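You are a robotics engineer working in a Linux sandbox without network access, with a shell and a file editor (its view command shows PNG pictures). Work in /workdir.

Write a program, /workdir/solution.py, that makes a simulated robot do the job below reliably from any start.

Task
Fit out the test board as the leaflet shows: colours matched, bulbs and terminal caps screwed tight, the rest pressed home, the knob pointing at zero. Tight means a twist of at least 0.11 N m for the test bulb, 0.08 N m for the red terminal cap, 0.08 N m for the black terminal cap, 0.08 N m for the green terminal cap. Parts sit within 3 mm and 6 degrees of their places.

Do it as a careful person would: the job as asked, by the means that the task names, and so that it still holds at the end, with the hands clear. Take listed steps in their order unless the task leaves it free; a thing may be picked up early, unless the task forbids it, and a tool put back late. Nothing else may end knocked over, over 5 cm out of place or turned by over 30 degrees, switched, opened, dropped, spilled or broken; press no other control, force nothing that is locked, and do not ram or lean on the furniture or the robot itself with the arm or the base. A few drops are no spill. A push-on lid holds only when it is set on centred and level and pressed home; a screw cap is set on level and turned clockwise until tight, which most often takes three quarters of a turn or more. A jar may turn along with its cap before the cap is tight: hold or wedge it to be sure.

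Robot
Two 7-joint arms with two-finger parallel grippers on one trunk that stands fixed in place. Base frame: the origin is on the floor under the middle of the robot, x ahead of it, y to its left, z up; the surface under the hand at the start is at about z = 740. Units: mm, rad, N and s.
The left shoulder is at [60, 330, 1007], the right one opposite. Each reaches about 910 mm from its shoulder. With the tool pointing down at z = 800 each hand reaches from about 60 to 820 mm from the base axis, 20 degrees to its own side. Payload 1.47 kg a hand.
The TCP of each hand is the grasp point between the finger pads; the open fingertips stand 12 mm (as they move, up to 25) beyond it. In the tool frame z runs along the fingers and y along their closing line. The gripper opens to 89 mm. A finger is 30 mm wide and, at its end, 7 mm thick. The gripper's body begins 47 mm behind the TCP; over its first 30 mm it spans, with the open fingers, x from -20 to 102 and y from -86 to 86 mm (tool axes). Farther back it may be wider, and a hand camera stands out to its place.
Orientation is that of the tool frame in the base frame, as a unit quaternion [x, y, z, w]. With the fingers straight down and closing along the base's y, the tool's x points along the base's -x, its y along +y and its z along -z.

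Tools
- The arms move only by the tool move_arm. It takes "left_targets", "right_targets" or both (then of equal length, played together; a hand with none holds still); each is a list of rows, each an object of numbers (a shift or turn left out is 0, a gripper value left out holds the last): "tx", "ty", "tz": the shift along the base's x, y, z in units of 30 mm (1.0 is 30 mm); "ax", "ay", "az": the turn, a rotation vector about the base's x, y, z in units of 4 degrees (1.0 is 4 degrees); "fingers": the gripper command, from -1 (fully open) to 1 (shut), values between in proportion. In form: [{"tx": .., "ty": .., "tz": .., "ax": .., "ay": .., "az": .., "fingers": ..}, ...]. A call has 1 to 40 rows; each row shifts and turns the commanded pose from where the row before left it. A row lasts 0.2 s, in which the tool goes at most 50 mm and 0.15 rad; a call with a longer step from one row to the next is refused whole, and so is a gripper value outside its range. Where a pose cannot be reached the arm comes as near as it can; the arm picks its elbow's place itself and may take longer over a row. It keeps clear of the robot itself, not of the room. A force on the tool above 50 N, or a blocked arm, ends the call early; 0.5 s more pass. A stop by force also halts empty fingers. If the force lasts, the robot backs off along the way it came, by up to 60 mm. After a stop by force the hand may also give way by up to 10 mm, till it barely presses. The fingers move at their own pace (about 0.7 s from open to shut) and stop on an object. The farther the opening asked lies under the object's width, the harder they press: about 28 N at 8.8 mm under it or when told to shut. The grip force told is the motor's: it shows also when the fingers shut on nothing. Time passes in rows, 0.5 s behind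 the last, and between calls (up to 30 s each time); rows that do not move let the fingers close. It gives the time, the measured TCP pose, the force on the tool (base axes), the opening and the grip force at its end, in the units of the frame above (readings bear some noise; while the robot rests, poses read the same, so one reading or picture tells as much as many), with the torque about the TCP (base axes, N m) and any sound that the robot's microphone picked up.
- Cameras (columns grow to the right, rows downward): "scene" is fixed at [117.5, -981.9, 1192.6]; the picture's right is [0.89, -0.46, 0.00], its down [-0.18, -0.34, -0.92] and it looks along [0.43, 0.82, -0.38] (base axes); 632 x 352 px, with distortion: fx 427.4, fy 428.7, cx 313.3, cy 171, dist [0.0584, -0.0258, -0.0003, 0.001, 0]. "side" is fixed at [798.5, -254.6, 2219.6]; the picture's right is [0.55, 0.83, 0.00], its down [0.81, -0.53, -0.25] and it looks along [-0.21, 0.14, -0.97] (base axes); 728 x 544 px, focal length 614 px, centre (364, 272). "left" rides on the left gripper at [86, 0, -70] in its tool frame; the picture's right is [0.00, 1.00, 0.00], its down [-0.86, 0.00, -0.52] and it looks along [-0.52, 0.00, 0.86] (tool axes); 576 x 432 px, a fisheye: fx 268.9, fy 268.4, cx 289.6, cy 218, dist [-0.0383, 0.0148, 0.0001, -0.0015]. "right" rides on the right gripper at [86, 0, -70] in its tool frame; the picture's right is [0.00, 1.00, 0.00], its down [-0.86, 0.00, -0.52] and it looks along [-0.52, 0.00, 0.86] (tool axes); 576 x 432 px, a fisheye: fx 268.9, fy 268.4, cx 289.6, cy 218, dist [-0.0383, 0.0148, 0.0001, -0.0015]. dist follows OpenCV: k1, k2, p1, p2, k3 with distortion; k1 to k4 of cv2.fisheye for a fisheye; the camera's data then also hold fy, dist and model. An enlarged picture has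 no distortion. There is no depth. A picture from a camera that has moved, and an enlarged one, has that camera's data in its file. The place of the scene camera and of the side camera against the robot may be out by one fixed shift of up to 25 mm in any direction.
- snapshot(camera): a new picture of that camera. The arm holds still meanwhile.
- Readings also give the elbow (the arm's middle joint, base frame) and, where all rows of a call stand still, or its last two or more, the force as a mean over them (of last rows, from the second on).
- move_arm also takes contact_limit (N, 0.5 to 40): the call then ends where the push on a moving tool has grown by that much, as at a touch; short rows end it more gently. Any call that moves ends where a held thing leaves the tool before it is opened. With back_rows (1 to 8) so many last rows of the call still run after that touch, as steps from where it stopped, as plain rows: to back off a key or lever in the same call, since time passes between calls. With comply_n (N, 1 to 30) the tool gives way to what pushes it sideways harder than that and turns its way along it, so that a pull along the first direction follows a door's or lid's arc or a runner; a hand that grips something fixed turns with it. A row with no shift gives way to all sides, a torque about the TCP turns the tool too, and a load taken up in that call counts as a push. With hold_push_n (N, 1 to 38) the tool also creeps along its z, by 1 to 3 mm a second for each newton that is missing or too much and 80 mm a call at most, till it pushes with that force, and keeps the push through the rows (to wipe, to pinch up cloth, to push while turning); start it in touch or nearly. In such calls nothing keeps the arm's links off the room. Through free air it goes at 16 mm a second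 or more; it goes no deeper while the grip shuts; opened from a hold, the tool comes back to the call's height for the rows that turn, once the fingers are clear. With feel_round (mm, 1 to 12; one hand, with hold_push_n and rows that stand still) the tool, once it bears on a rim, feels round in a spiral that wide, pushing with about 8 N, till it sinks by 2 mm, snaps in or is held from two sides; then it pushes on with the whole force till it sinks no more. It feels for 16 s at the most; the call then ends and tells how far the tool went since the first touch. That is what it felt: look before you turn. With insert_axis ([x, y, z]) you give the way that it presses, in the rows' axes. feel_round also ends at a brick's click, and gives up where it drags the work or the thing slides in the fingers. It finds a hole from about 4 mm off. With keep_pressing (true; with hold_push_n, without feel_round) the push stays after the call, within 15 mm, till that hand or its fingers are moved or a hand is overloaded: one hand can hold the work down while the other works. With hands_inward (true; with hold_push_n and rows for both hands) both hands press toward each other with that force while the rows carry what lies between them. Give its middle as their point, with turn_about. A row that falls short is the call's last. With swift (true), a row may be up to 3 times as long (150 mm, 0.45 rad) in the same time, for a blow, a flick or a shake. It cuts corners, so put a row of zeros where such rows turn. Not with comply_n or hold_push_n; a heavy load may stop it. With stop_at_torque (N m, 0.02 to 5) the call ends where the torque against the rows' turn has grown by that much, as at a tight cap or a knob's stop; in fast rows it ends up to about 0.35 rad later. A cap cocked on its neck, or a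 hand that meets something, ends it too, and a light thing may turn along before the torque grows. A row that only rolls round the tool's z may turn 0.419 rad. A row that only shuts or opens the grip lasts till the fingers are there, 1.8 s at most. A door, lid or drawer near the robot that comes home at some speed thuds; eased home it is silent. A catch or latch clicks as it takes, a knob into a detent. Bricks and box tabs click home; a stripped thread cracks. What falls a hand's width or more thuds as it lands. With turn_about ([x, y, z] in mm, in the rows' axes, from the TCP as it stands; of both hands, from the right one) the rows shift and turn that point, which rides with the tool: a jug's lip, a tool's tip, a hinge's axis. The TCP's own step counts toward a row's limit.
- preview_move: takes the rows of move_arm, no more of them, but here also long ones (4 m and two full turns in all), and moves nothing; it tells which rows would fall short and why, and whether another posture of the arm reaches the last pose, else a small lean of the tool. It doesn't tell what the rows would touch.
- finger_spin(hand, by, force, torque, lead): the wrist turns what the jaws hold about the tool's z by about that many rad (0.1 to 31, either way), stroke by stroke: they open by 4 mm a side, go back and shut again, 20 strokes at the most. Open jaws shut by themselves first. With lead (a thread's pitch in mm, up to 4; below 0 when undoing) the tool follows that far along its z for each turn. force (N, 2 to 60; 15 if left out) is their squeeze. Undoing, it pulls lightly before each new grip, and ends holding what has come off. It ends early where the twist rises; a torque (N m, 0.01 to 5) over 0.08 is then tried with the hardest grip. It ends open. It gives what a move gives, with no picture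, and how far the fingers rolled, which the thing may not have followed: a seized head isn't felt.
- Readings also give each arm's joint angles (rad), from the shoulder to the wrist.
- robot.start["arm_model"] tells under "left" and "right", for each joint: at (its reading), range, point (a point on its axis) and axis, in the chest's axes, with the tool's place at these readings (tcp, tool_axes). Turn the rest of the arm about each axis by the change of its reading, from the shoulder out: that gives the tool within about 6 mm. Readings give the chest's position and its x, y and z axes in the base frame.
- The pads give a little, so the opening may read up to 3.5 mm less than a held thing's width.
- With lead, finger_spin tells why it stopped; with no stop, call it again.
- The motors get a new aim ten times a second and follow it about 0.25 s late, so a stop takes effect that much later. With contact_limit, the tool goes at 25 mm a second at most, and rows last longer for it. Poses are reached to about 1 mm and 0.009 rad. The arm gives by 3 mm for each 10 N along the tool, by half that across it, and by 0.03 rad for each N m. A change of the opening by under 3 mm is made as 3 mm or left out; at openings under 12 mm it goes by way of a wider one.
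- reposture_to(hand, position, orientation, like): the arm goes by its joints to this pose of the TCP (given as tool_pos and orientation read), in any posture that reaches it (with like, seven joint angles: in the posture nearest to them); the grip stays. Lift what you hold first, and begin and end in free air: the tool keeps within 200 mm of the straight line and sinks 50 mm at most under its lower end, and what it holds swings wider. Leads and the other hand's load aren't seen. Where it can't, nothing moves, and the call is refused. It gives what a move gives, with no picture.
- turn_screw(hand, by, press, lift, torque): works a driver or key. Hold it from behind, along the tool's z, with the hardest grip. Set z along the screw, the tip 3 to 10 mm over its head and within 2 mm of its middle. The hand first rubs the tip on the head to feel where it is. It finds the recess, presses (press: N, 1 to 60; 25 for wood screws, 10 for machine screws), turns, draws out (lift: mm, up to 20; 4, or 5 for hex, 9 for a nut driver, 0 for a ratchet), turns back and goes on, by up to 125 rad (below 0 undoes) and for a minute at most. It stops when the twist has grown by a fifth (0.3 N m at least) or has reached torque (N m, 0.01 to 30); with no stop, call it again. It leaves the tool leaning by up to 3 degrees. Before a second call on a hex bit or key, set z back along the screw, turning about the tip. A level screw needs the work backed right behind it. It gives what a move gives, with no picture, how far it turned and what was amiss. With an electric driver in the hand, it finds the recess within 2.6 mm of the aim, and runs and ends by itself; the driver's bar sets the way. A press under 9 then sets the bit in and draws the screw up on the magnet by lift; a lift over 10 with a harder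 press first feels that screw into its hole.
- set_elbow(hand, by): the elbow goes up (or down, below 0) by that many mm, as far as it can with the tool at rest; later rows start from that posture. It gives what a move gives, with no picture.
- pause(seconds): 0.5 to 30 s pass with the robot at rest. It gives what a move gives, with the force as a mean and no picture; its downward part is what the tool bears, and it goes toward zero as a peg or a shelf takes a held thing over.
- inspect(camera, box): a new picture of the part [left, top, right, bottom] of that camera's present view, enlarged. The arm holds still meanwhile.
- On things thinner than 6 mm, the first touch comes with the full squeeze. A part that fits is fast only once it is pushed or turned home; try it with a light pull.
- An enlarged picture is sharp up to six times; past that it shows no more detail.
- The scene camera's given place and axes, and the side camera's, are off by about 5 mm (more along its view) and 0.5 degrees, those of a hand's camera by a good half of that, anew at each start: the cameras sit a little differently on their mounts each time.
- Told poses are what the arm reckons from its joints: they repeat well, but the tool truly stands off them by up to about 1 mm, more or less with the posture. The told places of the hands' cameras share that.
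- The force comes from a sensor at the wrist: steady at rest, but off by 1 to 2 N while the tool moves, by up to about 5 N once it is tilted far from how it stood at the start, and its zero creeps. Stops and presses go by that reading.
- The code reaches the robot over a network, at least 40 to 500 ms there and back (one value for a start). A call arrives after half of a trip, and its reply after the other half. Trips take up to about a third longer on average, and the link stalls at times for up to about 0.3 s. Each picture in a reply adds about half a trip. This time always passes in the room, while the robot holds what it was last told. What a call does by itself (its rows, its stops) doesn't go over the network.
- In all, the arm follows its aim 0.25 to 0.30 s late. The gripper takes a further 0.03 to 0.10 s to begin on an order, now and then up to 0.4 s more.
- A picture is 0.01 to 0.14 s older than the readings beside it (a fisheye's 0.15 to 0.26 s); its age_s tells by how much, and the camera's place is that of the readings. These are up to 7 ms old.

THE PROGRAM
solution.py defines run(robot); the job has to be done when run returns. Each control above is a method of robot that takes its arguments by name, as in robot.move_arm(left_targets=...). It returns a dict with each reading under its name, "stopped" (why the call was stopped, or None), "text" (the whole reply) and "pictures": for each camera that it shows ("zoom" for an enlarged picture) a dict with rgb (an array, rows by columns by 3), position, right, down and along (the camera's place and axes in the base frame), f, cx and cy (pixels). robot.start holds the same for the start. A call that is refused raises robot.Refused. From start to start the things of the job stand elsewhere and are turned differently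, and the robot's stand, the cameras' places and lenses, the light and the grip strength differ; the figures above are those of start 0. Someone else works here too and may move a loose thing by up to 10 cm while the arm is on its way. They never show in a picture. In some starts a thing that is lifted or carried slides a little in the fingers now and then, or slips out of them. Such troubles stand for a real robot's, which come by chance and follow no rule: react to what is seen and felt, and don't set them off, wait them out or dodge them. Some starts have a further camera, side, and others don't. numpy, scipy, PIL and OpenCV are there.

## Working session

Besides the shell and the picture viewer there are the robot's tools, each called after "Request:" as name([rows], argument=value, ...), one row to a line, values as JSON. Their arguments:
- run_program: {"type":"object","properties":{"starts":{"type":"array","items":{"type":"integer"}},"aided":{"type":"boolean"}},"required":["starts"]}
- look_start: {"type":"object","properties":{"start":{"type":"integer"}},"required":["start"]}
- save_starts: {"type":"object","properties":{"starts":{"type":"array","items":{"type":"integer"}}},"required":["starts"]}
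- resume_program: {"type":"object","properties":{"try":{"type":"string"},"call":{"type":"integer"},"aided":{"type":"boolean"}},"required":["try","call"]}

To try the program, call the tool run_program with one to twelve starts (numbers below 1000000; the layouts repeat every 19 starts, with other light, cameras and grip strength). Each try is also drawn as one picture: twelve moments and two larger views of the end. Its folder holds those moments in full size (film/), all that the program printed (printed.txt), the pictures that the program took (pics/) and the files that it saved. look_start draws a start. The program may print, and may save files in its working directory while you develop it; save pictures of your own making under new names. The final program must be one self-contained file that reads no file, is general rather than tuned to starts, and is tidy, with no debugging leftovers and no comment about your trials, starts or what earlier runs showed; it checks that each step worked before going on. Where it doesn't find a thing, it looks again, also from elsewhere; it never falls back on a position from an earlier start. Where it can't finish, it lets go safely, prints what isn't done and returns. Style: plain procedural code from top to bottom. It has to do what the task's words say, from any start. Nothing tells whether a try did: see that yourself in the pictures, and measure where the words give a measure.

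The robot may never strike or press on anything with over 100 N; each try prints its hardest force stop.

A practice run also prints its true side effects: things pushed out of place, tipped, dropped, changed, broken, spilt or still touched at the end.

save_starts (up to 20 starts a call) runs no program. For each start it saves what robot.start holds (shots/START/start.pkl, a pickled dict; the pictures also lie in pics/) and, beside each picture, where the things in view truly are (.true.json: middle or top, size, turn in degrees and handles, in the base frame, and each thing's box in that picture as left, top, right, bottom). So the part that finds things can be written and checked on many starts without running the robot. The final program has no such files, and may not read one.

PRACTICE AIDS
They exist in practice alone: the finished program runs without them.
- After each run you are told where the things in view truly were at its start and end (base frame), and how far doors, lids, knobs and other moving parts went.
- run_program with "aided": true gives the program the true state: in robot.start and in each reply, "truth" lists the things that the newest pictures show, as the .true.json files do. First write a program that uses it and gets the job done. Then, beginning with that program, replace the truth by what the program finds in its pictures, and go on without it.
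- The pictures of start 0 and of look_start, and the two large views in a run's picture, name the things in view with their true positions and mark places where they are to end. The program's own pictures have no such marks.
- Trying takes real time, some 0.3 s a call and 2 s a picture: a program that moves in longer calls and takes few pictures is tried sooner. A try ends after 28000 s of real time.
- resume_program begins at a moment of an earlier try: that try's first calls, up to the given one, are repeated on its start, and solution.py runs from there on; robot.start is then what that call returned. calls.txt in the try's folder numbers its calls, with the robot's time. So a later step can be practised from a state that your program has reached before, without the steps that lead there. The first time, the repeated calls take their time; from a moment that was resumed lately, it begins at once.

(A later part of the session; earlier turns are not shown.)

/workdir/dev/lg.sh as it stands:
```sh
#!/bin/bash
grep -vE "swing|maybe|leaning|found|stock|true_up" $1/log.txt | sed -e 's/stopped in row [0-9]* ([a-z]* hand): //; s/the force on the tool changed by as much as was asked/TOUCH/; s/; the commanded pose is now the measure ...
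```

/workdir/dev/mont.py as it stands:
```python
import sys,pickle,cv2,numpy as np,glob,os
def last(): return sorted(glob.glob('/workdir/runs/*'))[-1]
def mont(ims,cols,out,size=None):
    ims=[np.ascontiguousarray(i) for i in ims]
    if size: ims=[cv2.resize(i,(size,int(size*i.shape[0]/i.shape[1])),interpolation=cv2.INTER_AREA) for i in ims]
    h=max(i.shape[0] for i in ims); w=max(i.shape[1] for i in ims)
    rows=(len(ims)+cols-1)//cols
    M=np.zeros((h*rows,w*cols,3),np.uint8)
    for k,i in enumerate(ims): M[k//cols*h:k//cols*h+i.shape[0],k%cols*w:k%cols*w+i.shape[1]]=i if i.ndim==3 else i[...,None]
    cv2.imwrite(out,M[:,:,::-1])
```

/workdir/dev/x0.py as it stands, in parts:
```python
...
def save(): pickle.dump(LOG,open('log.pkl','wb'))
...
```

```bash
cd /workdir; cat dev/src/h_plan.py
```

```text
# ---------------------------------------------------------------- choosing grasps and places
# A grasp's use is "axial" (from the top, ready to set the part in), "side" or "foot" (by the shank, across or along
# it, ready to pass it on) or "carry" (anyhow, only to lay it elsewhere). A grip is a part's pose in the tool frame.

STANDOFF = 65.0
SURE_DEPTH = 2.5  # a grasp must still hold if the fingers stop this much too early
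SIDEWAYS = frame(-Z, -X)
FROM_ABOVE = frame(X, -Z)
LENGTHWISE = frame(Y, -X)
FINGER_ROOM = ((18, 4, 0), (12, 2, 3), (14, 0, 6), (7, 2, 9), (5, 0, 16))  # spare opening, margin, cost


def gripped(kind, tips):
    """The grip and the opening when the middle of the fingertips has this pose in the part's frame."""
    x, y, z = apply(inverse(tips), kind.points).T
    y = y[(np.abs(x) < 15) & (z < 0) & (z > -40)]
    y = y if len(y) > 2 else np.zeros(1)
    return inverse(tips @ shift([0, (y.max() + y.min()) / 2, -tip(np.ptp(y))])), np.ptp(y)


def facing(kind, place, direction):
    """The roll about a part's axis, as far as its shape is the same, that turns its x toward a direction."""
    x, y, _ = direction @ place[:3, :3]
    degrees = np.degrees(np.arctan2(y, x))
    return turn(Z, degrees if kind.round else 180 * round(degrees / 180))


def squared(part):
    """A part's pose with x up if it lies, and ahead if it stands."""
    return part.pose @ facing(part.kind, part.pose, Z if abs(part.pose[2, 2]) < 0.9 else X)


def attitudes(kind, use):
    """Orientations of the tool in a part's frame, each with a cost."""
    rolls = [turn(Z, roll) for roll in range(0, 360, 12 if kind.round else 180 if use in ("side", "foot") else 90)]
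    if use == "axial":
        return [(0, roll @ FROM_ABOVE) for roll in rolls]
    if use == "foot":
        return [(8, roll) for roll in rolls]
    if use == "side":
        return [(6 + abs(pitch) / 2, roll @ SIDEWAYS @ turn(Y, pitch)) for roll in rolls for pitch in (0, -10, 10)]
    leans = {"fuse": (0, -12, 12), "lens": ()}.get(kind.family, (0,))
    return ([(0, roll @ SIDEWAYS @ turn(Y, pitch)) for roll in rolls for pitch in range(0, 360, 12)]
            + [((20 if kind is BULB else 8) + abs(lean) / 2, turn(Z, roll) @ LENGTHWISE @ turn(Z, flip) @ turn(X, lean))
               for roll, flip, lean in product(range(0, 360, 12), (0, 180), leans)])


def footholds(kind, use, attitude):
    """Poses of the fingertips in a part's frame, each with a cost, the cheapest first."""
    if use == "axial":
        return [(rise, shift((kind.hold + rise) * Z) @ attitude) for rise in (0, 2.5, 5)]
    if use == "foot":
        return [(0, shift(kind.shank * Z) @ attitude)]
    heights = [kind.shank - 15] if use == "side" else kind.waists
    centred = use == "side" or kind is LINK and abs(attitude[2, 1]) > 0.9  # a pad must bear on both pins or on none
    spots = product(enumerate(heights), (0,) if centred else (0, -7, 7, -11.5, 11.5), (9, 6.5, 4.4, 3))
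    return sorted(((2 * k + abs(across) / 3 + 12 / depth, shift(height * Z) @ attitude @ shift([across, 0, depth]))
                   for (k, height), across, depth in spots), key=lambda foothold: foothold[0])


def finger_room(place, width):
    """The cost and the opening with which the fingers can come to a pose and shut there, or None."""
    shut = apply(place, pad_points(round(width))) - 1.2 * Z
    if free(shut, 0):
        for spare, margin, cost in FINGER_ROOM:
            if free(shut, margin) and free(apply(place, hand_points(round(width + spare))) - 1.2 * Z, margin):
                return cost, min(width + spare, OPEN)
    return None


def effort(hand, place, back=STANDOFF):
    """How hard it is for an arm to work at a pose, and to come from above or behind it; None if it cannot."""
    q = posture(hand, place)
    if q is None or not fits(hand, place, q, PALM_POINTS, 4):
        return None
    for stop in (place, shift(back * Z) @ place, place @ shift(-back * Z)):
        there = posture(hand, stop, q)
        if (there is None or strain(there) > 2.1 or np.abs(there[:, None] - JOINT_RANGE).min() < 0.08
                or gap_between_arms(limb(hand, stop, there, PALM_POINTS), RESTING_LIMB[OTHER[hand]]) < 50):
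            return None
    return 4 * strain(q) + 2 * max(1.3 - q[3], 0) + 20 * max(q[3] - 2.5, 0) + 0.2 * abs(q[6])


def grasps(hand, part, use):
    """Yields the grasps of one use with which a hand can take a part, the more upright ones first."""
    own, options = squared(part), []
    for cost, attitude in attitudes(part.kind, use):
        _, closing, along = (own @ attitude)[2, :3]
        tilt, skew = np.degrees(np.arccos(np.clip(-along, -1, 1))), np.degrees(np.arcsin(min(abs(closing), 1)))
        if tilt < 62 and skew < 36:
            options.append((cost + tilt / 4 + skew / 3, attitude))
    for cost, attitude in sorted(options, key=lambda option: option[0]):
        if posture(hand, pose((own @ attitude)[:3, :3], middle(part)) @ shift(-25 * Z)) is None:
            continue
        best = None
        for extra, tips in footholds(part.kind, use, attitude):
            if (best is None or cost + extra < best.cost) and apply(own @ tips, [15 * X, -15 * X])[:, 2].min() > world.table + 1.2:
                grip, width = gripped(part.kind, tips)
                tried = any(close(own @ inverse(grip), failed, 8, 15) for failed in world.failed_grasps)
                room = None if tried or width < 8 else finger_room(own @ inverse(grip), width)
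                if (room is not None and (best is None or cost + extra + room[0] < best.cost)
                        and gripped(part.kind, tips @ shift(-SURE_DEPTH * Z))[1] > width - 1.5):
                    best = SimpleNamespace(part=part, hand=hand, use=use, tool=inverse(grip), width=width,
                                           gap=room[1], cost=cost + extra + room[0])
        if best is not None:
            work = effort(hand, own @ best.tool)
            if work is not None:
                best.cost += work
                yield best


def grip_of(grasp):
    return inverse(squared(grasp.part) @ grasp.tool) @ grasp.part.pose


def next_seat(kind):
    return world.board @ next(seat for step_kind, seat in world.steps + STEPS if step_kind is kind)


def seating(kind, hand, grip, width):
    """The cost and the part's pose for the easiest way to bring a part so gripped to its seat, or None."""
    options = []
    for roll in range(0, 360, {"knob": 360, "bulb": 30, "lens": 30, "cap": 30}.get(kind.family, 180)):
        seat = next_seat(kind) @ turn(Z, roll)
        place = seat @ inverse(grip)
        room, work = finger_room(place, width), effort(hand, place, 48)
        if room is not None and work is not None:
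            options.append((room[0] + work, seat))
    return min(options, key=lambda option: option[0], default=None)


def setting_hands(kind):
    """The hands that can set a part in once it has been passed to them, with the cost."""
    grip, width = gripped(kind, shift(max(kind.shank + 2.5, kind.hold) * Z) @ FROM_ABOVE)
    ways = {hand: seating(kind, hand, grip, width) for hand in HANDS}
    return {hand: way[0] for hand, way in ways.items() if way is not None}


def direct_grasp(part, setters):
    """The best grasp that brings a part to its seat without laying it down again, or None."""
    options = []
    for hand, cost in setters.items():
        options += [(cost + grasp.cost, grasp) for use in ("side", "foot")
                    for grasp in islice(grasps(OTHER[hand], part, use), 3)]
        for grasp in islice(grasps(hand, part, "axial"), 30):
            way = seating(part.kind, hand, grip_of(grasp), grasp.width)
            if way is not None:
                options.append((way[0] + grasp.cost, grasp))
    return min(options, key=lambda option: option[0], default=(0, None))[1]


def clearings(kind, near):
    """Bare spots on the table, the roomy ones that both arms reach first."""
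    bare = (world.heights[0] < world.table + 0.5) & footprint(world.table_top)
    room = CELL * cv2.distanceTransform(np.uint8(bare), cv2.DIST_L2, 5)[::7, ::7].ravel()
    spots = MAP_CORNER + CELL * np.indices(MAP_SHAPE)[:, ::7, ::7].reshape(2, -1).T
    reach = np.max([np.linalg.norm(spots - SHOULDER[hand][:2], axis=1) for hand in HANDS], axis=0)
    edge = spots[:, 0] - world.table_top[:, 0].min()
    cost = (np.maximum(kind.radius + 25 - room, 0) + np.maximum(reach - 620, 0) / 4 + np.maximum(65 - edge, 0) / 2
            + np.linalg.norm(spots - near[:2], axis=1) / 100)
    for doubtful in world.to_look_at:
        room[np.linalg.norm(spots - doubtful[:2], axis=1) < 70] = 0
    chosen = []
    for k in np.argsort(cost + 1000 * (room < 0.6 * kind.radius + 12))[:600]:
        if all(np.linalg.norm(spots[k] - spot) > 25 for spot in chosen):
            chosen.append(spots[k])
    return chosen[:40]


def better_place(kind, hand, grip, width, near):
    """A pose on the bare table where a hand can lay a part so gripped and from where it can go to its seat."""
    setters, best = setting_hands(kind), None
    toward_wrist = facing(kind, grip, -Z)
    ways = [turn(Y, tilt) @ turn(Z, 180) @ inverse(toward_wrist) for tilt in kind.rests]
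    for count, spot in enumerate(clearings(kind, near)):
        if best is not None and best[0] < 12 + 2 * count:
            break
        for attitude, yaw in product(ways, range(0, 360, 30)):
            rest_pose = laid(kind, turn(Z, yaw) @ attitude, spot, world.table)
            place = rest_pose @ inverse(grip)
            if place[2, 2] > -0.4 or not free(apply(rest_pose, kind.points[::3]) + 0.5 * Z, 8):
                continue
            room = finger_room(shift(0.5 * Z) @ place, width)
            work = None if room is None else effort(hand, place)
            onward = None if work is None else direct_grasp(SimpleNamespace(kind=kind, pose=rest_pose), setters)
            if onward is not None and (best is None or count + room[0] + work + onward.cost < best[0]):
                best = count + room[0] + work + onward.cost, rest_pose
    return None if best is None else best[1]


def any_place(kind, hand, grip, near):
    """A pose on the bare table where a hand that points straight down can leave a part so gripped."""
    for spot in clearings(kind, near):
        own = laid(kind, frame([*(spot - SHOULDER[hand][:2]), 0], -Z) @ grip, spot, world.table)
        if effort(hand, own @ inverse(grip)) is not None:
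            return own
    raise Setback("there is no place to lay the " + kind.name)


def carrying_grasp(part):
    """The best grasp with which a part can be moved to a better place, or None."""
    options = [grasp for hand in HANDS for grasp in islice(grasps(hand, part, "carry"), 12)]
    for grasp in sorted(options, key=lambda grasp: grasp.cost)[:8]:
        if better_place(part.kind, grasp.hand, grip_of(grasp), grasp.width, middle(part)) is not None:
            return grasp
    return None


def loose_parts(kind=None):
    return [part for part in world.parts if part.pose is not None and not part.done and (kind is None or part.kind is kind)]


def best_grasp(part, setters):
    """The best grasp of a part: one that leads straight to its seat, unless moving it first is much easier."""
    direct = direct_grasp(part, setters)
    carrying = carrying_grasp(part) if direct is None or direct.cost > 20 else None
    if carrying is not None:
        carrying.cost += 18
    return min(filter(None, (direct, carrying)), key=lambda grasp: grasp.cost, default=None)


def pressing(spot):
    """Tool poses in which the shut fingertips bear on a spot, the upright ones first."""
    for tilt, yaw in product((0, 15, -15, 30, -30, 45, -45), range(0, 360, 30)):
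        yield frame(heading(yaw), -Z, spot) @ turn(Y, tilt) @ shift([15 * np.sign(tilt), 0, -tip(0)])


def steadying(grasp):
    """How the other hand can hold down the rack on which a part stands while this grasp takes it; or None."""
    hand, part, taking = OTHER[grasp.hand], grasp.part, squared(grasp.part) @ grasp.tool
    taker = [limb(grasp.hand, stop, posture(grasp.hand, taking), hand_points(round(OPEN)))
             for stop in (taking, shift(STANDOFF * Z) @ taking)]
    rack = min((rack[1::2].mean(0) for rack in world.racks), key=lambda top: np.linalg.norm(top - middle(part)))
    for share in (0.2, 0, -0.2):
        for place in pressing(rack + share * (middle(part) - rack) * [1, 1, 0]):
            if (finger_room(shift(3 * Z) @ place, 0) and effort(hand, place) is not None and all(
                    gap_between_arms(limb(hand, place, posture(hand, place), hand_points(0)), other) > 55 for other in taker)):
                return place
    return None


def dragging(part, setters):
    """How the shut fingertips, pressed on a part's top, can drag it to where it can be gripped; or None."""
    points = apply(part.pose, part.kind.points)
    crest = points[points[:, 2] > points[:, 2].max() - 1].mean(0)
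    core, on_table = 0.8 * points + 0.2 * middle(part), footprint(world.table_top)
    ways = [distance * heading(bearing) for distance in (25, 50, 75, 100) for bearing in range(0, 360, 20)]
    rolls = part.kind.round and not part.kind.small
    for way in sorted(ways, key=lambda way: np.linalg.norm(way) + rolls * np.linalg.norm(np.cross(way, part.pose[:3, 2]))):
        if (all(free(core + share * way, 0) for share in (0.25, 0.5, 0.75)) and free(points + way + Z, 0)
                and on_table[cells(points + way + 25 * unit(way))].all()
                and best_grasp(SimpleNamespace(kind=part.kind, pose=shift(way) @ part.pose), setters)):
            for place, hand in product(pressing(crest), HANDS):
                if all(finger_room(stop, 0) and effort(hand, stop) is not None for stop in (place, shift(way) @ place)):
                    return SimpleNamespace(part=part, hand=hand, use="drag", place=place, way=way)
    return None


def on_its_seat(part):
    return np.linalg.norm((part.pose - next_seat(part.kind))[:2, 3]) < 6


def choose_grasp(kind):
    """The grasp with which to go on: of a part of this kind if at all possible, else of one that is in its way.

    Failing that, or after several missed grips, a way to drag the part free.
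    """
    wanted, options = list(filter(on_its_seat, loose_parts(kind))) or loose_parts(kind), []
    redraw(wanted)
    setters = setting_hands(kind)
    for part in wanted:
        redraw([part])
        missed = sum(np.linalg.norm(failed[:3, 3] - middle(part)) < 60 for failed in world.failed_grasps)
        options.append(best_grasp(part, setters) if missed < 3 else None)
    if any(options):
        return min(filter(None, options), key=lambda grasp: grasp.cost)
    for part, neighbour in product(wanted, loose_parts()):
        if neighbour is not part and np.linalg.norm(middle(part) - middle(neighbour)) < 90:
            redraw([part, neighbour])
            if best_grasp(part, setters):
                redraw([neighbour])
                grasp = carrying_grasp(neighbour)
                if grasp is not None:
                    return grasp
    world.failed_grasps.clear()
    for part in wanted:
        redraw([part])
        grasp = dragging(part, setters)
        if grasp is not None:
            return grasp
    return None
```

```bash
cd /workdir; ls runs | tail -30; ls runs/034_start109 runs/034_start109/film; ls runs/034_start109/pics | head -80; bash dev/lg.sh runs/034_start109 | grep -vE "pins|bore|examine" | head -90
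```

```text
025_start71
026_start71
027_start71
028_start71
029_start71
030_start71
031_start61
031_start63
031_start64
031_start65
031_start66
031_start67
031_start68
031_start90
032_start0
032_start1
032_start2
032_start4
033_start0
033_start1
033_start2
033_start5
034_start109
034_start69
034_start70
034_start72
034_start73
034_start74
034_start75
034_start77
runs/034_start109:
calls.txt
events.pkl
film
film.png
log.txt
pics
printed.txt
solution.py
views.pkl

runs/034_start109/film:
00_0s.png
01_45s.png
02_106s.png
03_240s.png
04_378s.png
05_612s.png
06_949s.png
07_1174s.png
08_1543s.png
09_1899s.png
10_2459s.png
11_2984s.png
000_left.json
000_left.png
000_right.json
000_right.png
000_scene.json
000_scene.png
000_side.json
000_side.png
004_zoom.json
004_zoom.png
006_zoom.json
006_zoom.png
009_zoom.json
009_zoom.png
011_zoom.json
011_zoom.png
014_zoom.json
014_zoom.png
016_zoom.json
016_zoom.png
019_zoom.json
019_zoom.png
021_zoom.json
021_zoom.png
024_zoom.json
024_zoom.png
026_zoom.json
026_zoom.png
028_zoom.json
028_zoom.png
031_zoom.json
031_zoom.png
035_zoom.json
035_zoom.png
038_zoom.json
038_zoom.png
040_zoom.json
040_zoom.png
042_zoom.json
042_zoom.png
045_zoom.json
045_zoom.png
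048_zoom.json
048_zoom.png
050_zoom.json
050_zoom.png
053_zoom.json
053_zoom.png
055_zoom.json
055_zoom.png
058_zoom.json
058_zoom.png
060_zoom.json
060_zoom.png
063_zoom.json
063_zoom.png
067_zoom.json
067_zoom.png
069_zoom.json
069_zoom.png
073_zoom.json
073_zoom.png
075_zoom.json
075_zoom.png
079_zoom.json
079_zoom.png
082_zoom.json
082_zoom.png
084_zoom.json
084_zoom.png
087_zoom.json
087_zoom.png
099_zoom.json
099_zoom.png
1002_zoom.json
1002_zoom.png
1003_zoom.json
1003_zoom.png
1006_zoom.json
1006_zoom.png
[50 72] table 298.00 1000.00 -654.00 552.00 leaflet [ 737.87 -178. 771.2 236. ] racks [array([519.63, 287.99, 284.58, 171.62]), array([ 703.59, -331.17, 103.86, 140.21])]
[70 110] table 296.00 996.00 -656.00 546.00 leaflet [ 736.64 -184. 763.96 234. ] racks [array([517.21, 284.23, 284.76, 170.19]), array([ 701.29, -333.95, 103.65, 139. ])]
[70 110] HOLD [[ 0.71 0. -0.71]
 [482.19 288.81 784. ]]
[74 151] right {cl5} [482.6 288.1 785.9] F [0.4, 0.6, 2.4] w 0.00 TOUCH
[83 163] PICK black capacitor left axial [661.05 311.01 774.98] cost 5.28 z [ 0.01 0. -1. ] w 24.86 42.86
[86 174] hover black capacitor fit 0.83 0.83 moved [-1.37 -1.02 0.17] [ 0.71 0.53 -90.74]
[87 180] left {cl5} [658.5 310.1 808.7] F [0.3, -0.2, 0.2] w 43.30 
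[89 190] rocked [657.7 309.6 821.3] [ 0. -1.7 -12. ] [-1. 0.6 25.9]
[93 197] left {cl5} [659.3 309.9 808.9] F [-0.1, -0.6, 0.1] w 42.90 
[95 206] rocked [658.7 309.8 821.2] [ 0. 1.2 -12.6] [-0.9 0.3 26.3]
[99 214] left {cl5} [659.4 309.5 809.4] F [0.2, 0.2, 0.3] w 42.50 
[101 223] rocked [658.7 310.3 822. ] [ -0.8 1.5 -12.1] [-0.5 0.9 25.5]
[105 230] left {cl5} [659.8 310.2 811.1] F [0.1, -0.2, 0.4] w 42.50 
[107 240] rocked [659.2 309.6 823.1] [ -0.8 0.6 -12.4] [-0.2 0.3 26.2]
[111 246] left {cl5} [659. 310.2 811.8] F [0.3, -0.3, 0.1] w 42.90 
[113 256] rocked [658.5 310.4 824.3] [ -1.5 -0.5 -12.1] [-0.1 -0.1 25.7]
[117 263] left {cl5} [659.4 309.9 812.5] F [0.0, -0.4, 0.0] w 42.50 
[119 272] rocked [658.4 310.1 825. ] [ -1.9 1.3 -12.2] [ 0.1 0.2 25.7]
[123 280] left {cl5} [659.6 309.6 813.9] F [0.2, -0.2, 0.5] w 42.50 
[125 289] rocked [659. 308.7 826.3] [ -1.9 -1.4 -12.1] [ 0.8 -0.2 25.6]
[129 296] left {cl5} [659.1 309.8 814.6] F [0.3, 0.1, 0.3] w 42.50 
[131 305] rocked [658.6 309.8 827.7] [ -1.7 -0.5 -12.2] [ 0.4 -0.4 26.2]
[135 312] left {cl5} [659.7 309.6 815.6] F [0.3, -0.1, 0.5] w 42.50 
[137 322] rocked [659.2 309.2 828. ] [ -0.9 -0.7 -11.8] [ 0.8 -0.3 25.9]
[141 329] left {cl5} [659.4 309.6 815.6] F [0.0, -0.2, 0.6] w 42.50 
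[143 338] rocked [657.9 309.9 828.4] [ -1.9 -0.1 -11.7] [ 0.8 -0.2 26. ]
[147 346] left {cl5} [659.1 309.1 815.5] F [0.2, -0.1, 0.5] w 42.50 
[149 355] rocked [658.4 309.5 827.9] [ -1.6 -0.7 -11.6] [ 1. -0.3 25.5]
[153 362] left {cl5} [658.9 309.2 815.5] F [0.4, 0.0, 0.3] w 42.50 
[155 371] rocked [658.5 309.6 828.5] [ -1.5 -1.4 -12. ] [ 1. 0. 25.8]
[159 378] left {cl5} [659.5 309.8 815.5] F [0.3, 0.2, 0.3] w 42.50 
[161 387] rocked [659. 309.9 828.4] [ -1.5 -0.1 -11.8] [ 0.9 0.1 25.9]
[165 395] left {cl5} [659.7 309.5 816.3] F [0.4, 0.0, 0.1] w 42.50 
[167 404] rocked [658.2 309.5 828.4] [ -1.5 -0.7 -11.9] [ 0.9 -0.4 26.2]
[171 410] left {cl5} [659.7 309.8 815.6] F [0.2, 0.3, 0.5] w 42.50 
[173 420] rocked [658.9 309.8 828.3] [ -2.1 -0.3 -11.6] [ 1. 0. 26.2]
[177 426] left {cl5} [659.1 310. 815.3] F [0.4, 0.1, 0.3] w 42.50 
[179 435] rocked [658.6 309.4 828.4] [ -1. -0.8 -11.3] [ 1.1 -0.4 25.8]
[183 443] left {cl5} [659.6 309.4 816.3] F [0.1, 0.1, 0.6] w 42.50 
[185 446] left {cl5} [659.5 310.1 816.3] F [0.9, -0.2, 0.7] w 25.00 TOUCH
[188 453] SETBACK the black capacitor could not be picked up 
[196 461] HOLD [[ 0.35 0.61 -0.71]
 [544.65 285.64 784. ]]
[198 474] right {cl5} [543.9 286.3 786. ] F [1.6, 0.2, 1.2] w 0.00 TOUCH
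[208 487] PICK black capacitor left axial [672.98 339.43 774.99] cost 0.12 z [ 0. 0. -1.] w 24.83 42.83
[211 509] hover black capacitor fit 0.89 0.80 moved [-1.73 -0.58 0.39] [ 0.28 0.27 -92.15]
[212 514] left {cl5} [670.8 338.9 804.1] F [-0.2, 0.1, 0.4] w 43.30 
[214 523] rocked [671.8 345.3 813. ] [ 5.4 6.5 -10.9] [-2.2 -7.3 27.9]
[219 531] left {cl5} [671.2 339.2 804.3] F [0.0, -0.1, 0.5] w 42.90 
[221 541] rocked [672.9 347. 814.8] [ 6.1 6.5 -8.8] [-1.3 -5.5 27.3]
[226 549] left {cl5} [671.2 338.8 805. ] F [0.2, 0.6, 0.4] w 42.90 
[228 558] rocked [672.3 345.9 815. ] [ 5.6 6.2 -9.5] [-1.2 -5.9 27.8]
[233 567] left {cl5} [671.8 339.2 806. ] F [0.3, 0.1, 0.6] w 42.90 
[235 576] rocked [673.2 349.5 816.6] [ 6. 8.9 -8.9] [ 1.3 -3. 25.9]
[240 585] left {cl5} [671.6 338.6 807. ] F [0.2, 0.1, 0.6] w 43.30 TOUCH
[242 594] rocked [671.7 340.8 820.2] [ 2.6 1.2 -5.1] [-0.8 -1.3 5.6]
[247 602] left {cl5} [671.9 338.8 807.6] F [0.2, -0.3, 0.9] w 42.90 
[249 612] rocked [672.8 341.1 821.1] [ 3.3 1.1 -7.2] [-3. -1.5 8.7]
[253 619] left {cl5} [670.8 338.4 808.9] F [0.0, 0.1, 0.3] w 42.90 
[255 628] rocked [671.7 338.2 823.6] [-0.6 0.8 -2.3] [1.9 0.5 0.8]
[259 636] left {cl5} [671. 339.5 809.8] F [-0.2, -0.2, 0.6] w 42.90 
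[261 645] rocked [670.8 339.2 824.4] [-0.1 -0.2 0.4] [1.7 0.5 0.7]
[263 650] SETBACK the black capacitor slipped out of the fingers 
[272 663] HOLD [[ 0.61 0.35 -0.71]
 [545.24 284.77 784. ]]
[275 691] right {cl5} [545.2 284.2 785.7] F [1.1, 0.2, 1.8] w 0.00 TOUCH
[285 704] PICK black capacitor left axial [679.21 286.71 774.95] cost 0.38 z [-0. 0. -1.] w 25.00 43.00
[288 724] hover black capacitor fit 0.90 0.76 moved [-0.65 -1.29 0.4 ] [ 0.18 0.44 -88.92]
[289 729] left {cl5} [678. 285.2 804.4] F [0.2, -0.1, 0.4] w 42.90 
[291 738] rocked [677.2 285.2 814.7] [ 0.2 0.3 -14.2] [ 1.3 -1.6 27.6]
[296 747] left {cl5} [678.3 286.2 804.1] F [0.4, 0.1, 0.7] w 42.90 
[298 756] rocked [676.7 286. 814.5] [ -0.4 2.1 -15.3] [ 0.8 -3. 28.3]
[303 764] left {cl5} [678.6 285. 805.5] F [0.5, 0.2, 0.3] w 42.50 
[305 774] rocked [677.1 285.8 816.7] [ -0.8 1.8 -14.8] [ 4.2 -1.6 28. ]
[310 783] left {cl5} [678.3 285.4 806.3] F [0.3, -0.3, 0.7] w 42.90 
[312 792] rocked [675.6 286. 815. ] [ -2.2 1.5 -15.6] [ 3.9 -2.4 27.8]
[316 798] left {cl5} [678.4 284.9 807.3] F [0.3, -0.5, 0.8] w 42.90 
[318 802] left {} [693.9 275.5 816.7] F [-0.1, -0.3, 0.6] w 0.00 the held thing left the tool
[319 805] SETBACK the black capacitor slipped out of the fingers 
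[389 934] table 296.00 996.00 -656.00 546.00 leaflet [ 736.14 -182. 765.06 234. ] racks [array([557.12, 317.88, 324.52, 286.25]), array([ 701.74, -335.08, 103.71, 140.84])]
[389 934] PICK fuse right carry [ 562.4 -314.38 751.92] cost 21.05 z [-0.04 -0.09 -0.99] w 54.00 72.00
[392 952] hover fuse fit 0.98 1.21 moved [-1.34 -1.35 0.09] [-0.04 0.04 0.34]
[393 956] right {cl5} [ 561.8 -315.2 765. ] F [-0.4, -0.9, 0.1] w 71.80 
[396 960] grip fuse right 1 fit 1.32 foot moved [ 0.12 0. -0.06] turned [ 0. 0.46 -0. ] 
[396 960] PUT fuse right [352.85 -69.06 753.86] z [-0.05 -0.09 -0.99]
[399 965] grip fuse right 1 fit 1.17 foot moved [0.07 0. 0.08] turned [ 0. 0.38 -0. ] 
[400 970] right {cl4} [351.3 -73.1 765.2] F [-0.5, -0.7, 0.6] w 53.80 TOUCH
[402 974] PICK fuse left side [350. -74. 752.01] cost 12.43 z [ 0.15 0.27 -0.95] w 54.00 72.00
[406 982] hover fuse fit 0.98 1.39 moved [1.72 0.71 0.25] [ 0.14 -0.04 0.03]
```

```bash
cd /workdir; bash dev/lg.sh runs/031_start90 | grep -vE "pins|bore|examine" | head -90; sed -n '/^def work_loose/,/^def pull_out/p' dev/src_031/i_work.py
```

```text
[50 82] table 294.00 996.00 -658.00 548.00 leaflet [ 735.55 -188. 767.84 236. ] racks [array([519.23, 287.41, 284.15, 169. ]), array([ 699.38, -336.79, 99.39, 134.15])]
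[70 125] table 296.00 994.00 -654.00 544.00 leaflet [ 734.87 -184. 763.57 232. ] racks [array([517.02, 283.32, 285.02, 169.54]), array([ 699.7 , -333.3 , 102.41, 136.59])]
[70 125] HOLD [[ 0.35 0.61 -0.71]
 [541.84 273.17 783.61]]
[74 167] right {cl5} [541. 273.7 785.7] F [0.1, -0.4, 0.9] w 0.00 TOUCH
[84 182] PICK black capacitor left axial [660.96 315.35 774.52] cost 0.19 z [ 0.01 0. -1. ] w 24.92 42.92
[87 216] hover black capacitor fit 0.85 0.88 moved [-0.65 -0.96 0.54] [ 0.26 0.53 -89.82]
[88 222] left {cl5} [660.2 314.7 804.7] F [0.0, 0.0, -0.3] w 42.70 
[90 232] rocked [659.3 318.1 807.6] [ 5.4 2.9 -17.2] [-4.7 -2.8 27.7]
[95 246] rocked [659.8 313.6 801.6] [ 3. 2.8 -18.9] [-2.6 -2.6 27.2]
[100 262] rocked [658.6 312.7 799.5] [ 2.1 1.6 -18.9] [-1.8 -1.6 27.3]
[105 278] rocked [658.6 313.7 805.3] [ -0.3 1.3 -20.4] [-1.8 -1. 29.5]
[110 294] rocked [660. 314.9 800.4] [ -1.5 -1.3 -18.4] [-0.2 0.7 26.3]
[115 309] rocked [658.2 314.8 806.2] [ -0.7 -0.9 -19.8] [-0.8 0. 28.6]
[120 323] rocked [662.3 314.5 809.5] [ 0. -0.2 -0.2] [-1.2 -5.9 27.1]
[123 330] PASS black capacitor left axial
[130 345] grip black capacitor left 2 fit 0.23 foot moved [-7.15 -0.56 0.17] turned [ 0.16 -3.04 -1.98] SLID
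[130 345] SETBACK the black capacitor is not held as it should be
[131 345] grip black capacitor left 1 fit 0.38 foot moved [-5.45 0. -5.59] turned [ 0. -10.82 0. ] SLID
[131 345] PUT black capacitor left [350. -4. 748.78] z [-0. 0. -1.]
[134 354] grip black capacitor left 1 fit 0.35 foot moved [-4.72 0. -3.72] turned [ 0. -5.7 0. ] SLID
[135 359] left {cl4} [352.6 -6.3 793.5] F [-0.1, -0.1, -0.3] w 24.80 
[137 362] PICK black capacitor left axial [350. -4. 767.28] cost 0.08 z [-0. 0. -1.] w 24.97 42.97
[140 367] hover black capacitor fit 0.85 0.18 moved [4.12 0.79 0.03] [ 0.03 0.11 -89.78]
[140 367] SETBACK the black capacitor is not where it was
[197 465] table 294.00 994.00 -654.00 544.00 leaflet [ 735.23 -184. 759.35 228. ] racks [array([520.9 , 310.21, 305.92, 204.54]), array([ 700.37, -333.48, 102.28, 136.54])]
[197 465] PICK fuse right carry [ 651.67 -395.78 754.39] cost 19.97 z [-0.02 -0.02 -1. ] w 54.00 72.00
[200 477] hover fuse fit 1.01 1.19 moved [ 0.67 0.7 -0.02] [ 0.01 -0.03 0.07]
[202 484] right {cl5} [ 653.2 -393.5 768.2] F [0.3, -0.3, 0.6] w 65.50 
[205 488] grip fuse right 1 fit 1.31 foot moved [-0.55 0. 0.77] turned [ 0. 0.12 -0. ] 
[205 488] PUT fuse right [352.85 -69.06 753.47] z [-0.05 -0.09 -0.99]
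[208 494] grip fuse right 1 fit 1.19 foot moved [-0.38 0. 0.69] turned [-0. -0.05 0. ] 
[209 498] right {cl4} [352.8 -71.7 768.8] F [-0.1, -0.6, 1.2] w 53.90 TOUCH
[211 502] PICK fuse left side [350. -74. 751.61] cost 12.43 z [ 0.15 0.27 -0.95] w 54.00 72.00
[215 512] hover fuse fit 1.01 1.41 moved [ 1.17 -1.97 0.23] [-0.05 0.02 0.18]
[216 517] left {cl5} [354.6 -69. 768.4] F [-0.3, 0.0, 0.5] w 71.80 
[218 521] PASS fuse left side
[223 528] grip fuse left 2 fit 0.73 foot moved [ 0.94 0.47 -0. ] turned [ 0.04 3.63 -0.02] 
[224 535] right {cl5} [430.8 -27.7 938.1] F [0.2, -0.5, 0.9] w 59.80 
[229 541] grip fuse right 2 fit 0.99 foot moved [0.55 0.62 0.42] turned [-0.18 0.55 -0.03] 
[229 541] SET fuse right [ 597.01 -144.84 789.78] cost 0.25
[231 544] grip fuse right 1 fit 1.39 foot moved [-0.37 -0. 0.14] turned [-0. -0.39 0. ] 
[232 548] right {cl5} [ 596.7 -145.4 842.3] F [0.3, 0.0, 0.8] w 42.00 
[232 548] over [ 0.15 0.24 14.74]
[233 550] sink 2.50 [ 0.65 0.14 15.74] F [0.1 0.2 1.1] []
[234 551] sink 2.50 [ 0.45 0.04 15.74] F [0.2 0.1 4.8] []
[235 553] sink 4.00 [ 0.25 -0.06 15.84] F [0.9 0. 9.4] []
[236 554] sink 3.91 [ 0.15 -0.06 15.84] F [ 0.1 -0.1 14.8] []
[237 556] eased [-0.45 -0.16 16.44] F [-0.1 -0.1 0.1] []
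[238 562] right {push10, feel2} [ 597.5 -144.1 833.7] F [0.7, 0.3, 0.5] w 42.00 went: [0.8, 1.7, -7.1] | SANK
[238 562] felt [0.95 1.54 6.14] []
[239 564] sink 2.50 [0.1 0.1 8.64] F [-2.2 -1. 3.5] []
[240 565] sink 4.00 [-0.2 0. 8.54] F [-1.9 -0.7 8.1] []
[241 567] sink 4.00 [-0.4 0.2 7.64] F [-0.8 -0.4 12.2] []
[242 568] right {} [ 596.5 -144.3 828.6] F [1.6, 0.2, 11.5] w 42.00 heard: snap
[242 568] sink 4.00 [-1. -0.2 3.54] F [ 0.9 -0.1 11. ] ['snap']
[243 570] eased [-0.5 0. 3.44] F [-0.9 -0.4 0.7] ['snap']
[247 578] right {cl4} [ 597. -145.1 838.5] F [0.1, -0.1, 0.6] w 0.00 TOUCH
[247 578] touch at -0.04 ['snap']
[250 582] seated fuse 0.79 [0.18 0.11 0.39] [0.06 0.08 0.18]
[250 582] PICK fuse right carry [ 561.03 -314.46 751.84] cost 21.10 z [ 0.04 0.09 -0.99] w 54.00 72.00
[253 587] hover fuse fit 1.09 1.40 moved [-0.05 0.36 0.15] [ 0.02 -0.01 0.32]
[255 594] right {cl5} [ 561.1 -314.6 764.7] F [-0.1, 0.0, 0.6] w 66.10 
[258 598] grip fuse right 1 fit 1.12 foot moved [0.13 0. 0.03] turned [ 0. 0.47 -0. ] 
[258 598] PUT fuse right [352.85 -78.94 753.47] z [ 0.05 -0.09 -0.99]
[261 605] grip fuse right 1 fit 1.09 foot moved [0.11 0. 0.77] turned [ 0. 0.17 -0. ] 
[262 610] right {cl4} [350.1 -73.4 764.7] F [-0.5, -0.1, 1.1] w 53.90 TOUCH
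[264 614] PICK fuse left side [350. -74. 751.61] cost 11.89 z [ 0.15 -0.27 -0.95] w 54.00 72.00
[267 620] hover fuse fit 1.09 1.39 moved [ 0.33 -1.74 0.2 ] [-0.13 -0.09 0.11]
[268 626] left {cl5} [353.3 -81.6 768.5] F [0.0, 0.4, 0.3] w 73.80 
[270 630] PASS fuse left side
[275 638] grip fuse left 2 fit 0.79 foot moved [-0.46 0.51 -1. ] turned [0.15 0.02 0.09] 
[276 644] right {cl5} [429.7 -25.1 941.2] F [0.1, -0.4, 1.0] w 59.80 
[281 650] grip fuse right 2 fit 1.01 foot moved [ 0.3 0.61 -0.01] turned [ 0.08 -0.26 0.18] 
[281 650] SET fuse right [ 597.12 -199.84 789.78] cost 0.27
[283 654] grip fuse right 1 fit 1.19 foot moved [-0.52 -0. 0.65] turned [ 0. -0.69 0. ] 
[284 658] right {cl5} [ 596. -200.1 840.8] F [0.1, 0.3, 0.5] w 42.00 
[284 658] over [-0.45 0.17 14.96]
[285 659] sink 2.50 [-0.05 0.17 16.06] F [-0.5 -0.4 2.6] []
[286 661] sink 4.00 [-0.25 0.07 16.06] F [-0.2 -0.3 8.1] []
[287 662] sink 4.00 [-0.25 0.07 16.06] F [-0.8 -0.2 13.6] []
[288 664] eased [-0.45 0.07 16.06] F [0. 0. 0.7] []
[289 668] right {push10, feel2} [ 597.2 -199.4 832.3] F [-0.3, -0.2, 1.7] w 42.00 went: [0.5, 1.0, -7.2] | SANK
[289 668] felt [0.75 0.87 6.46] []
[290 670] sink 2.50 [0. 0.1 8.86] F [-2.1 -0.6 4.5] []
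[291 671] sink 4.00 [-0.4 -0.1 8.76] F [0.6 0.6 6.9] []
[292 672] sink 4.00 [-0.3 0.2 7.86] F [-1.5 0. 12.6] []
[293 674] right {} [ 596.4 -199.1 827.7] F [2.9, 0.1, 12.8] w 42.00 heard: snap
[293 674] sink 4.00 [-0.8 0.3 4.36] F [ 3.2 0.3 11.1] ['snap']
[294 675] eased [-0.5 0.4 4.36] F [ 0.9 0.2 -0.6] ['snap']
def work_loose(hand, place, gap):
    """Rocks a gripped part under a pull, again and again with a fresh grip. Gives whether it comes free."""
    unladen = force_on(hand)[2]
    for rise in np.linspace(0, 6, 16):
        if nudge(hand, 10 * Z, *np.outer([1, 0, 0, -1, -1, 0, 0, 1] * 4, 18 * place[:3, 1]), 4 * Z):
            return False
        log("  rocked", tool(hand)[:3, 3], force_on(hand), force_on(OTHER[hand]))  #DBG
        if force_on(hand)[2] > unladen - 2:
            return True
        nudge(hand, GIVE_UP * (force_on(hand)[2] - unladen) * Z)
        set_fingers(hand, gap)
        straight(hand, shift((rise - 3) * Z) @ place, 5)
        set_fingers(hand, 0)
    return False


def pick_up(grasp, stuck=False):
    part, hand, planned = grasp.part, grasp.hand, squared(grasp.part)
    log("PICK", part.kind.name, hand, grasp.use, middle(part), "cost", float(grasp.cost), "z", (planned @ grasp.tool)[:3, 2], "w", float(grasp.width), float(grasp.gap))  #DBG
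    redraw()
    travel(hand, planned @ grasp.tool @ shift(-STANDOFF * Z), grasp.gap)
    recognise(part, photo(hand, middle(part), part.kind.radius + 20))
    place = part.pose @ facing(part.kind, part.pose, planned[:3, 0]) @ grasp.tool
    redraw([part])
    room = finger_room(place, grasp.width)
    if not close(place, planned @ grasp.tool, *((1.5, 2.5) if room is None else (15, 15))):
        raise Setback("the " + part.kind.name + " has to be taken otherwise")
    gap = grasp.gap if room is None else room[1]
    if abs(gap - opening(hand)) > 2:
        set_fingers(hand, gap)
    unladen, spot, part.shown = force_on(hand)[2], middle(part), False
    if approach(hand, place, place[:3, 2]) < 2.5 and shuts_on(hand, grasp.width):
        take(hand, part, part.pose, place, grasp.use)
        if not stuck or work_loose(hand, place, gap):
            withdraw(hand, 60 * Z)
        check_held(hand)
        if force_on(hand)[2] > unladen - 6 and tool(hand)[2, 3] > place[2, 3] + 40:
            return
        approach(hand, place, -Z)
    world.failed_grasps.append(place)
    set_fingers(hand, gap)
    withdraw(hand, -STANDOFF * place[:3, 2])
    lose(part, spot, "could not be picked up")


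def pull_out(planned):
```

```bash
cd /workdir; cat dev/pm.py; python3 - <<'E'
from PIL import Image
import glob
fs=['runs/034_start109/pics/%s_zoom.png'%n for n in ('079','082','084','087','099')]+['runs/034_start109/film/03_240s.png']
ims=[Image.open(f).convert('RGB') for f in fs]
print([i.size for i in ims])
W=640
m=Image.new('RGB',(3*W,2*W))
for k,i in enumerate(ims):
    i.thumbnail((W,W)); m.paste(i,((k%3)*W,(k//3)*W))
m.save('pics/a.png')
E
python3 - <<'E'
import json,glob
for f in sorted(glob.glob('/workdir/shots/14/pics/*.true.json'))[:1]:
    print(open(f).read()[:3500])
E
```

```text
import cv2,numpy as np,sys,glob,os
sys.path.insert(0,'/workdir/dev')
from mont import mont
run,size,cols=sys.argv[1],int(sys.argv[2]),int(sys.argv[3])
files=[f for f in sorted(glob.glob(f'/workdir/runs/{run}*/pics/*.png'),key=lambda f:int(os.path.basename(f).split('_')[0])) if len(sys.argv)==4 or str(int(os.path.basename(f).split('_')[0])) in sys.argv[4:]]
ims=[]
for f in files:
    im=cv2.imread(f)[:,:,::-1].copy()
    cv2.putText(im,os.path.basename(f)[:-4],(10,30),0,0.9,(255,255,0),2)
    ims.append(im)
mont(ims,cols,'/workdir/pics/a.png',size)
print(len(ims))
[(576, 576), (576, 576), (576, 576), (576, 576), (576, 576), (640, 400)]
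{"time_s": 0.0, "things": [{"name": "test bulb", "centre": [718.0, 431.0, 759.0], "size": [45.0, 45.0, 75.0], "yaw": 6.0, "tilt": 79, "foot_top_z": [723.0, 795.0], "box": [369, 275, 394, 298]}, {"name": "test bulb", "centre": [679.0, 300.0, 758.0], "size": [45.0, 45.0, 75.0], "yaw": -49.0, "tilt": 79, "foot_top_z": [726.0, 791.0], "box": [313, 267, 348, 289]}, {"name": "fuse carrier", "centre": [652.0, -396.0, 754.0], "size": [24.0, 54.0, 36.0], "yaw": -126.0, "tilt": 113, "foot_top_z": [735.0, 772.0], "box": [52, 242, 62, 262]}, {"name": "fuse carrier", "centre": [561.0, -314.0, 752.0], "size": [24.0, 54.0, 36.0], "yaw": -115.0, "tilt": 108, "foot_top_z": [735.0, 769.0], "box": [56, 212, 67, 235]}, {"name": "black capacitor", "centre": [661.0, 256.0, 776.0], "size": [25.0, 25.0, 55.0], "yaw": -160.0, "tilt": 1, "foot_top_z": [749.0, 804.0], "box": [300, 265, 316, 292]}, {"name": "shorting link", "centre": [518.0, 167.0, 746.0], "size": [12.0, 29.0, 34.0], "yaw": -114.0, "tilt": 90, "foot_top_z": [740.0, 752.0], "box": [243, 192, 267, 211]}, {"name": "yellow capacitor", "centre": [382.0, -159.0, 753.0], "size": [27.0, 27.0, 59.0], "yaw": 72.0, "tilt": 90, "foot_top_z": [740.0, 767.0], "box": [66, 128, 97, 156]}, {"name": "shorting link", "centre": [680.0, 175.0, 746.0], "size": [12.0, 29.0, 34.0], "yaw": 110.0, "tilt": 90, "foot_top_z": [740.0, 752.0], "box": [254, 266, 275, 282]}, {"name": "blue capacitor", "centre": [415.0, 161.0, 755.0], "size": [30.0, 30.0, 61.0], "yaw": -151.0, "tilt": 90, "foot_top_z": [740.0, 770.0], "box": [225, 119, 263, 160]}, {"name": "shorting link", "centre": [333.0, 246.0, 746.0], "size": [12.0, 29.0, 34.0], "yaw": -36.0, "tilt": 90, "foot_top_z": [740.0, 752.0], "box": [291, 70, 320, 99]}, {"name": "red capacitor", "centre": [358.0, 79.0,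 756.0], "size": [32.0, 32.0, 65.0], "yaw": -7.0, "tilt": 90, "foot_top_z": [740.0, 772.0], "box": [174, 85, 205, 134]}, {"name": "shorting link", "centre": [395.0, 420.0, 746.0], "size": [12.0, 29.0, 34.0], "yaw": -110.0, "tilt": 90, "foot_top_z": [740.0, 752.0], "box": [401, 121, 427, 146]}, {"name": "regulator knob", "centre": [561.0, -407.0, 749.0], "size": [32.0, 32.0, 19.0], "yaw": -61.0, "tilt": 0, "foot_top_z": [740.0, 759.0], "box": [37, 215, 49, 230]}, {"name": "orange lens", "centre": [608.0, -517.0, 748.0], "size": [17.0, 17.0, 16.0], "yaw": -158.0, "tilt": 0, "foot_top_z": [740.0, 756.0], "box": [27, 231, 34, 239]}, {"name": "green lens", "centre": [472.0, -593.0, 748.0], "size": [17.0, 17.0, 16.0], "yaw": 92.0, "tilt": 0, "foot_top_z": [740.0, 756.0], "box": [0, 191, 6, 199]}, {"name": "red terminal cap", "centre": [476.0, -266.0, 749.0], "size": [19.0, 19.0, 18.0], "yaw": 6.0, "tilt": 0, "foot_top_z": [740.0, 758.0], "box": [57, 186, 64, 195]}]}
```

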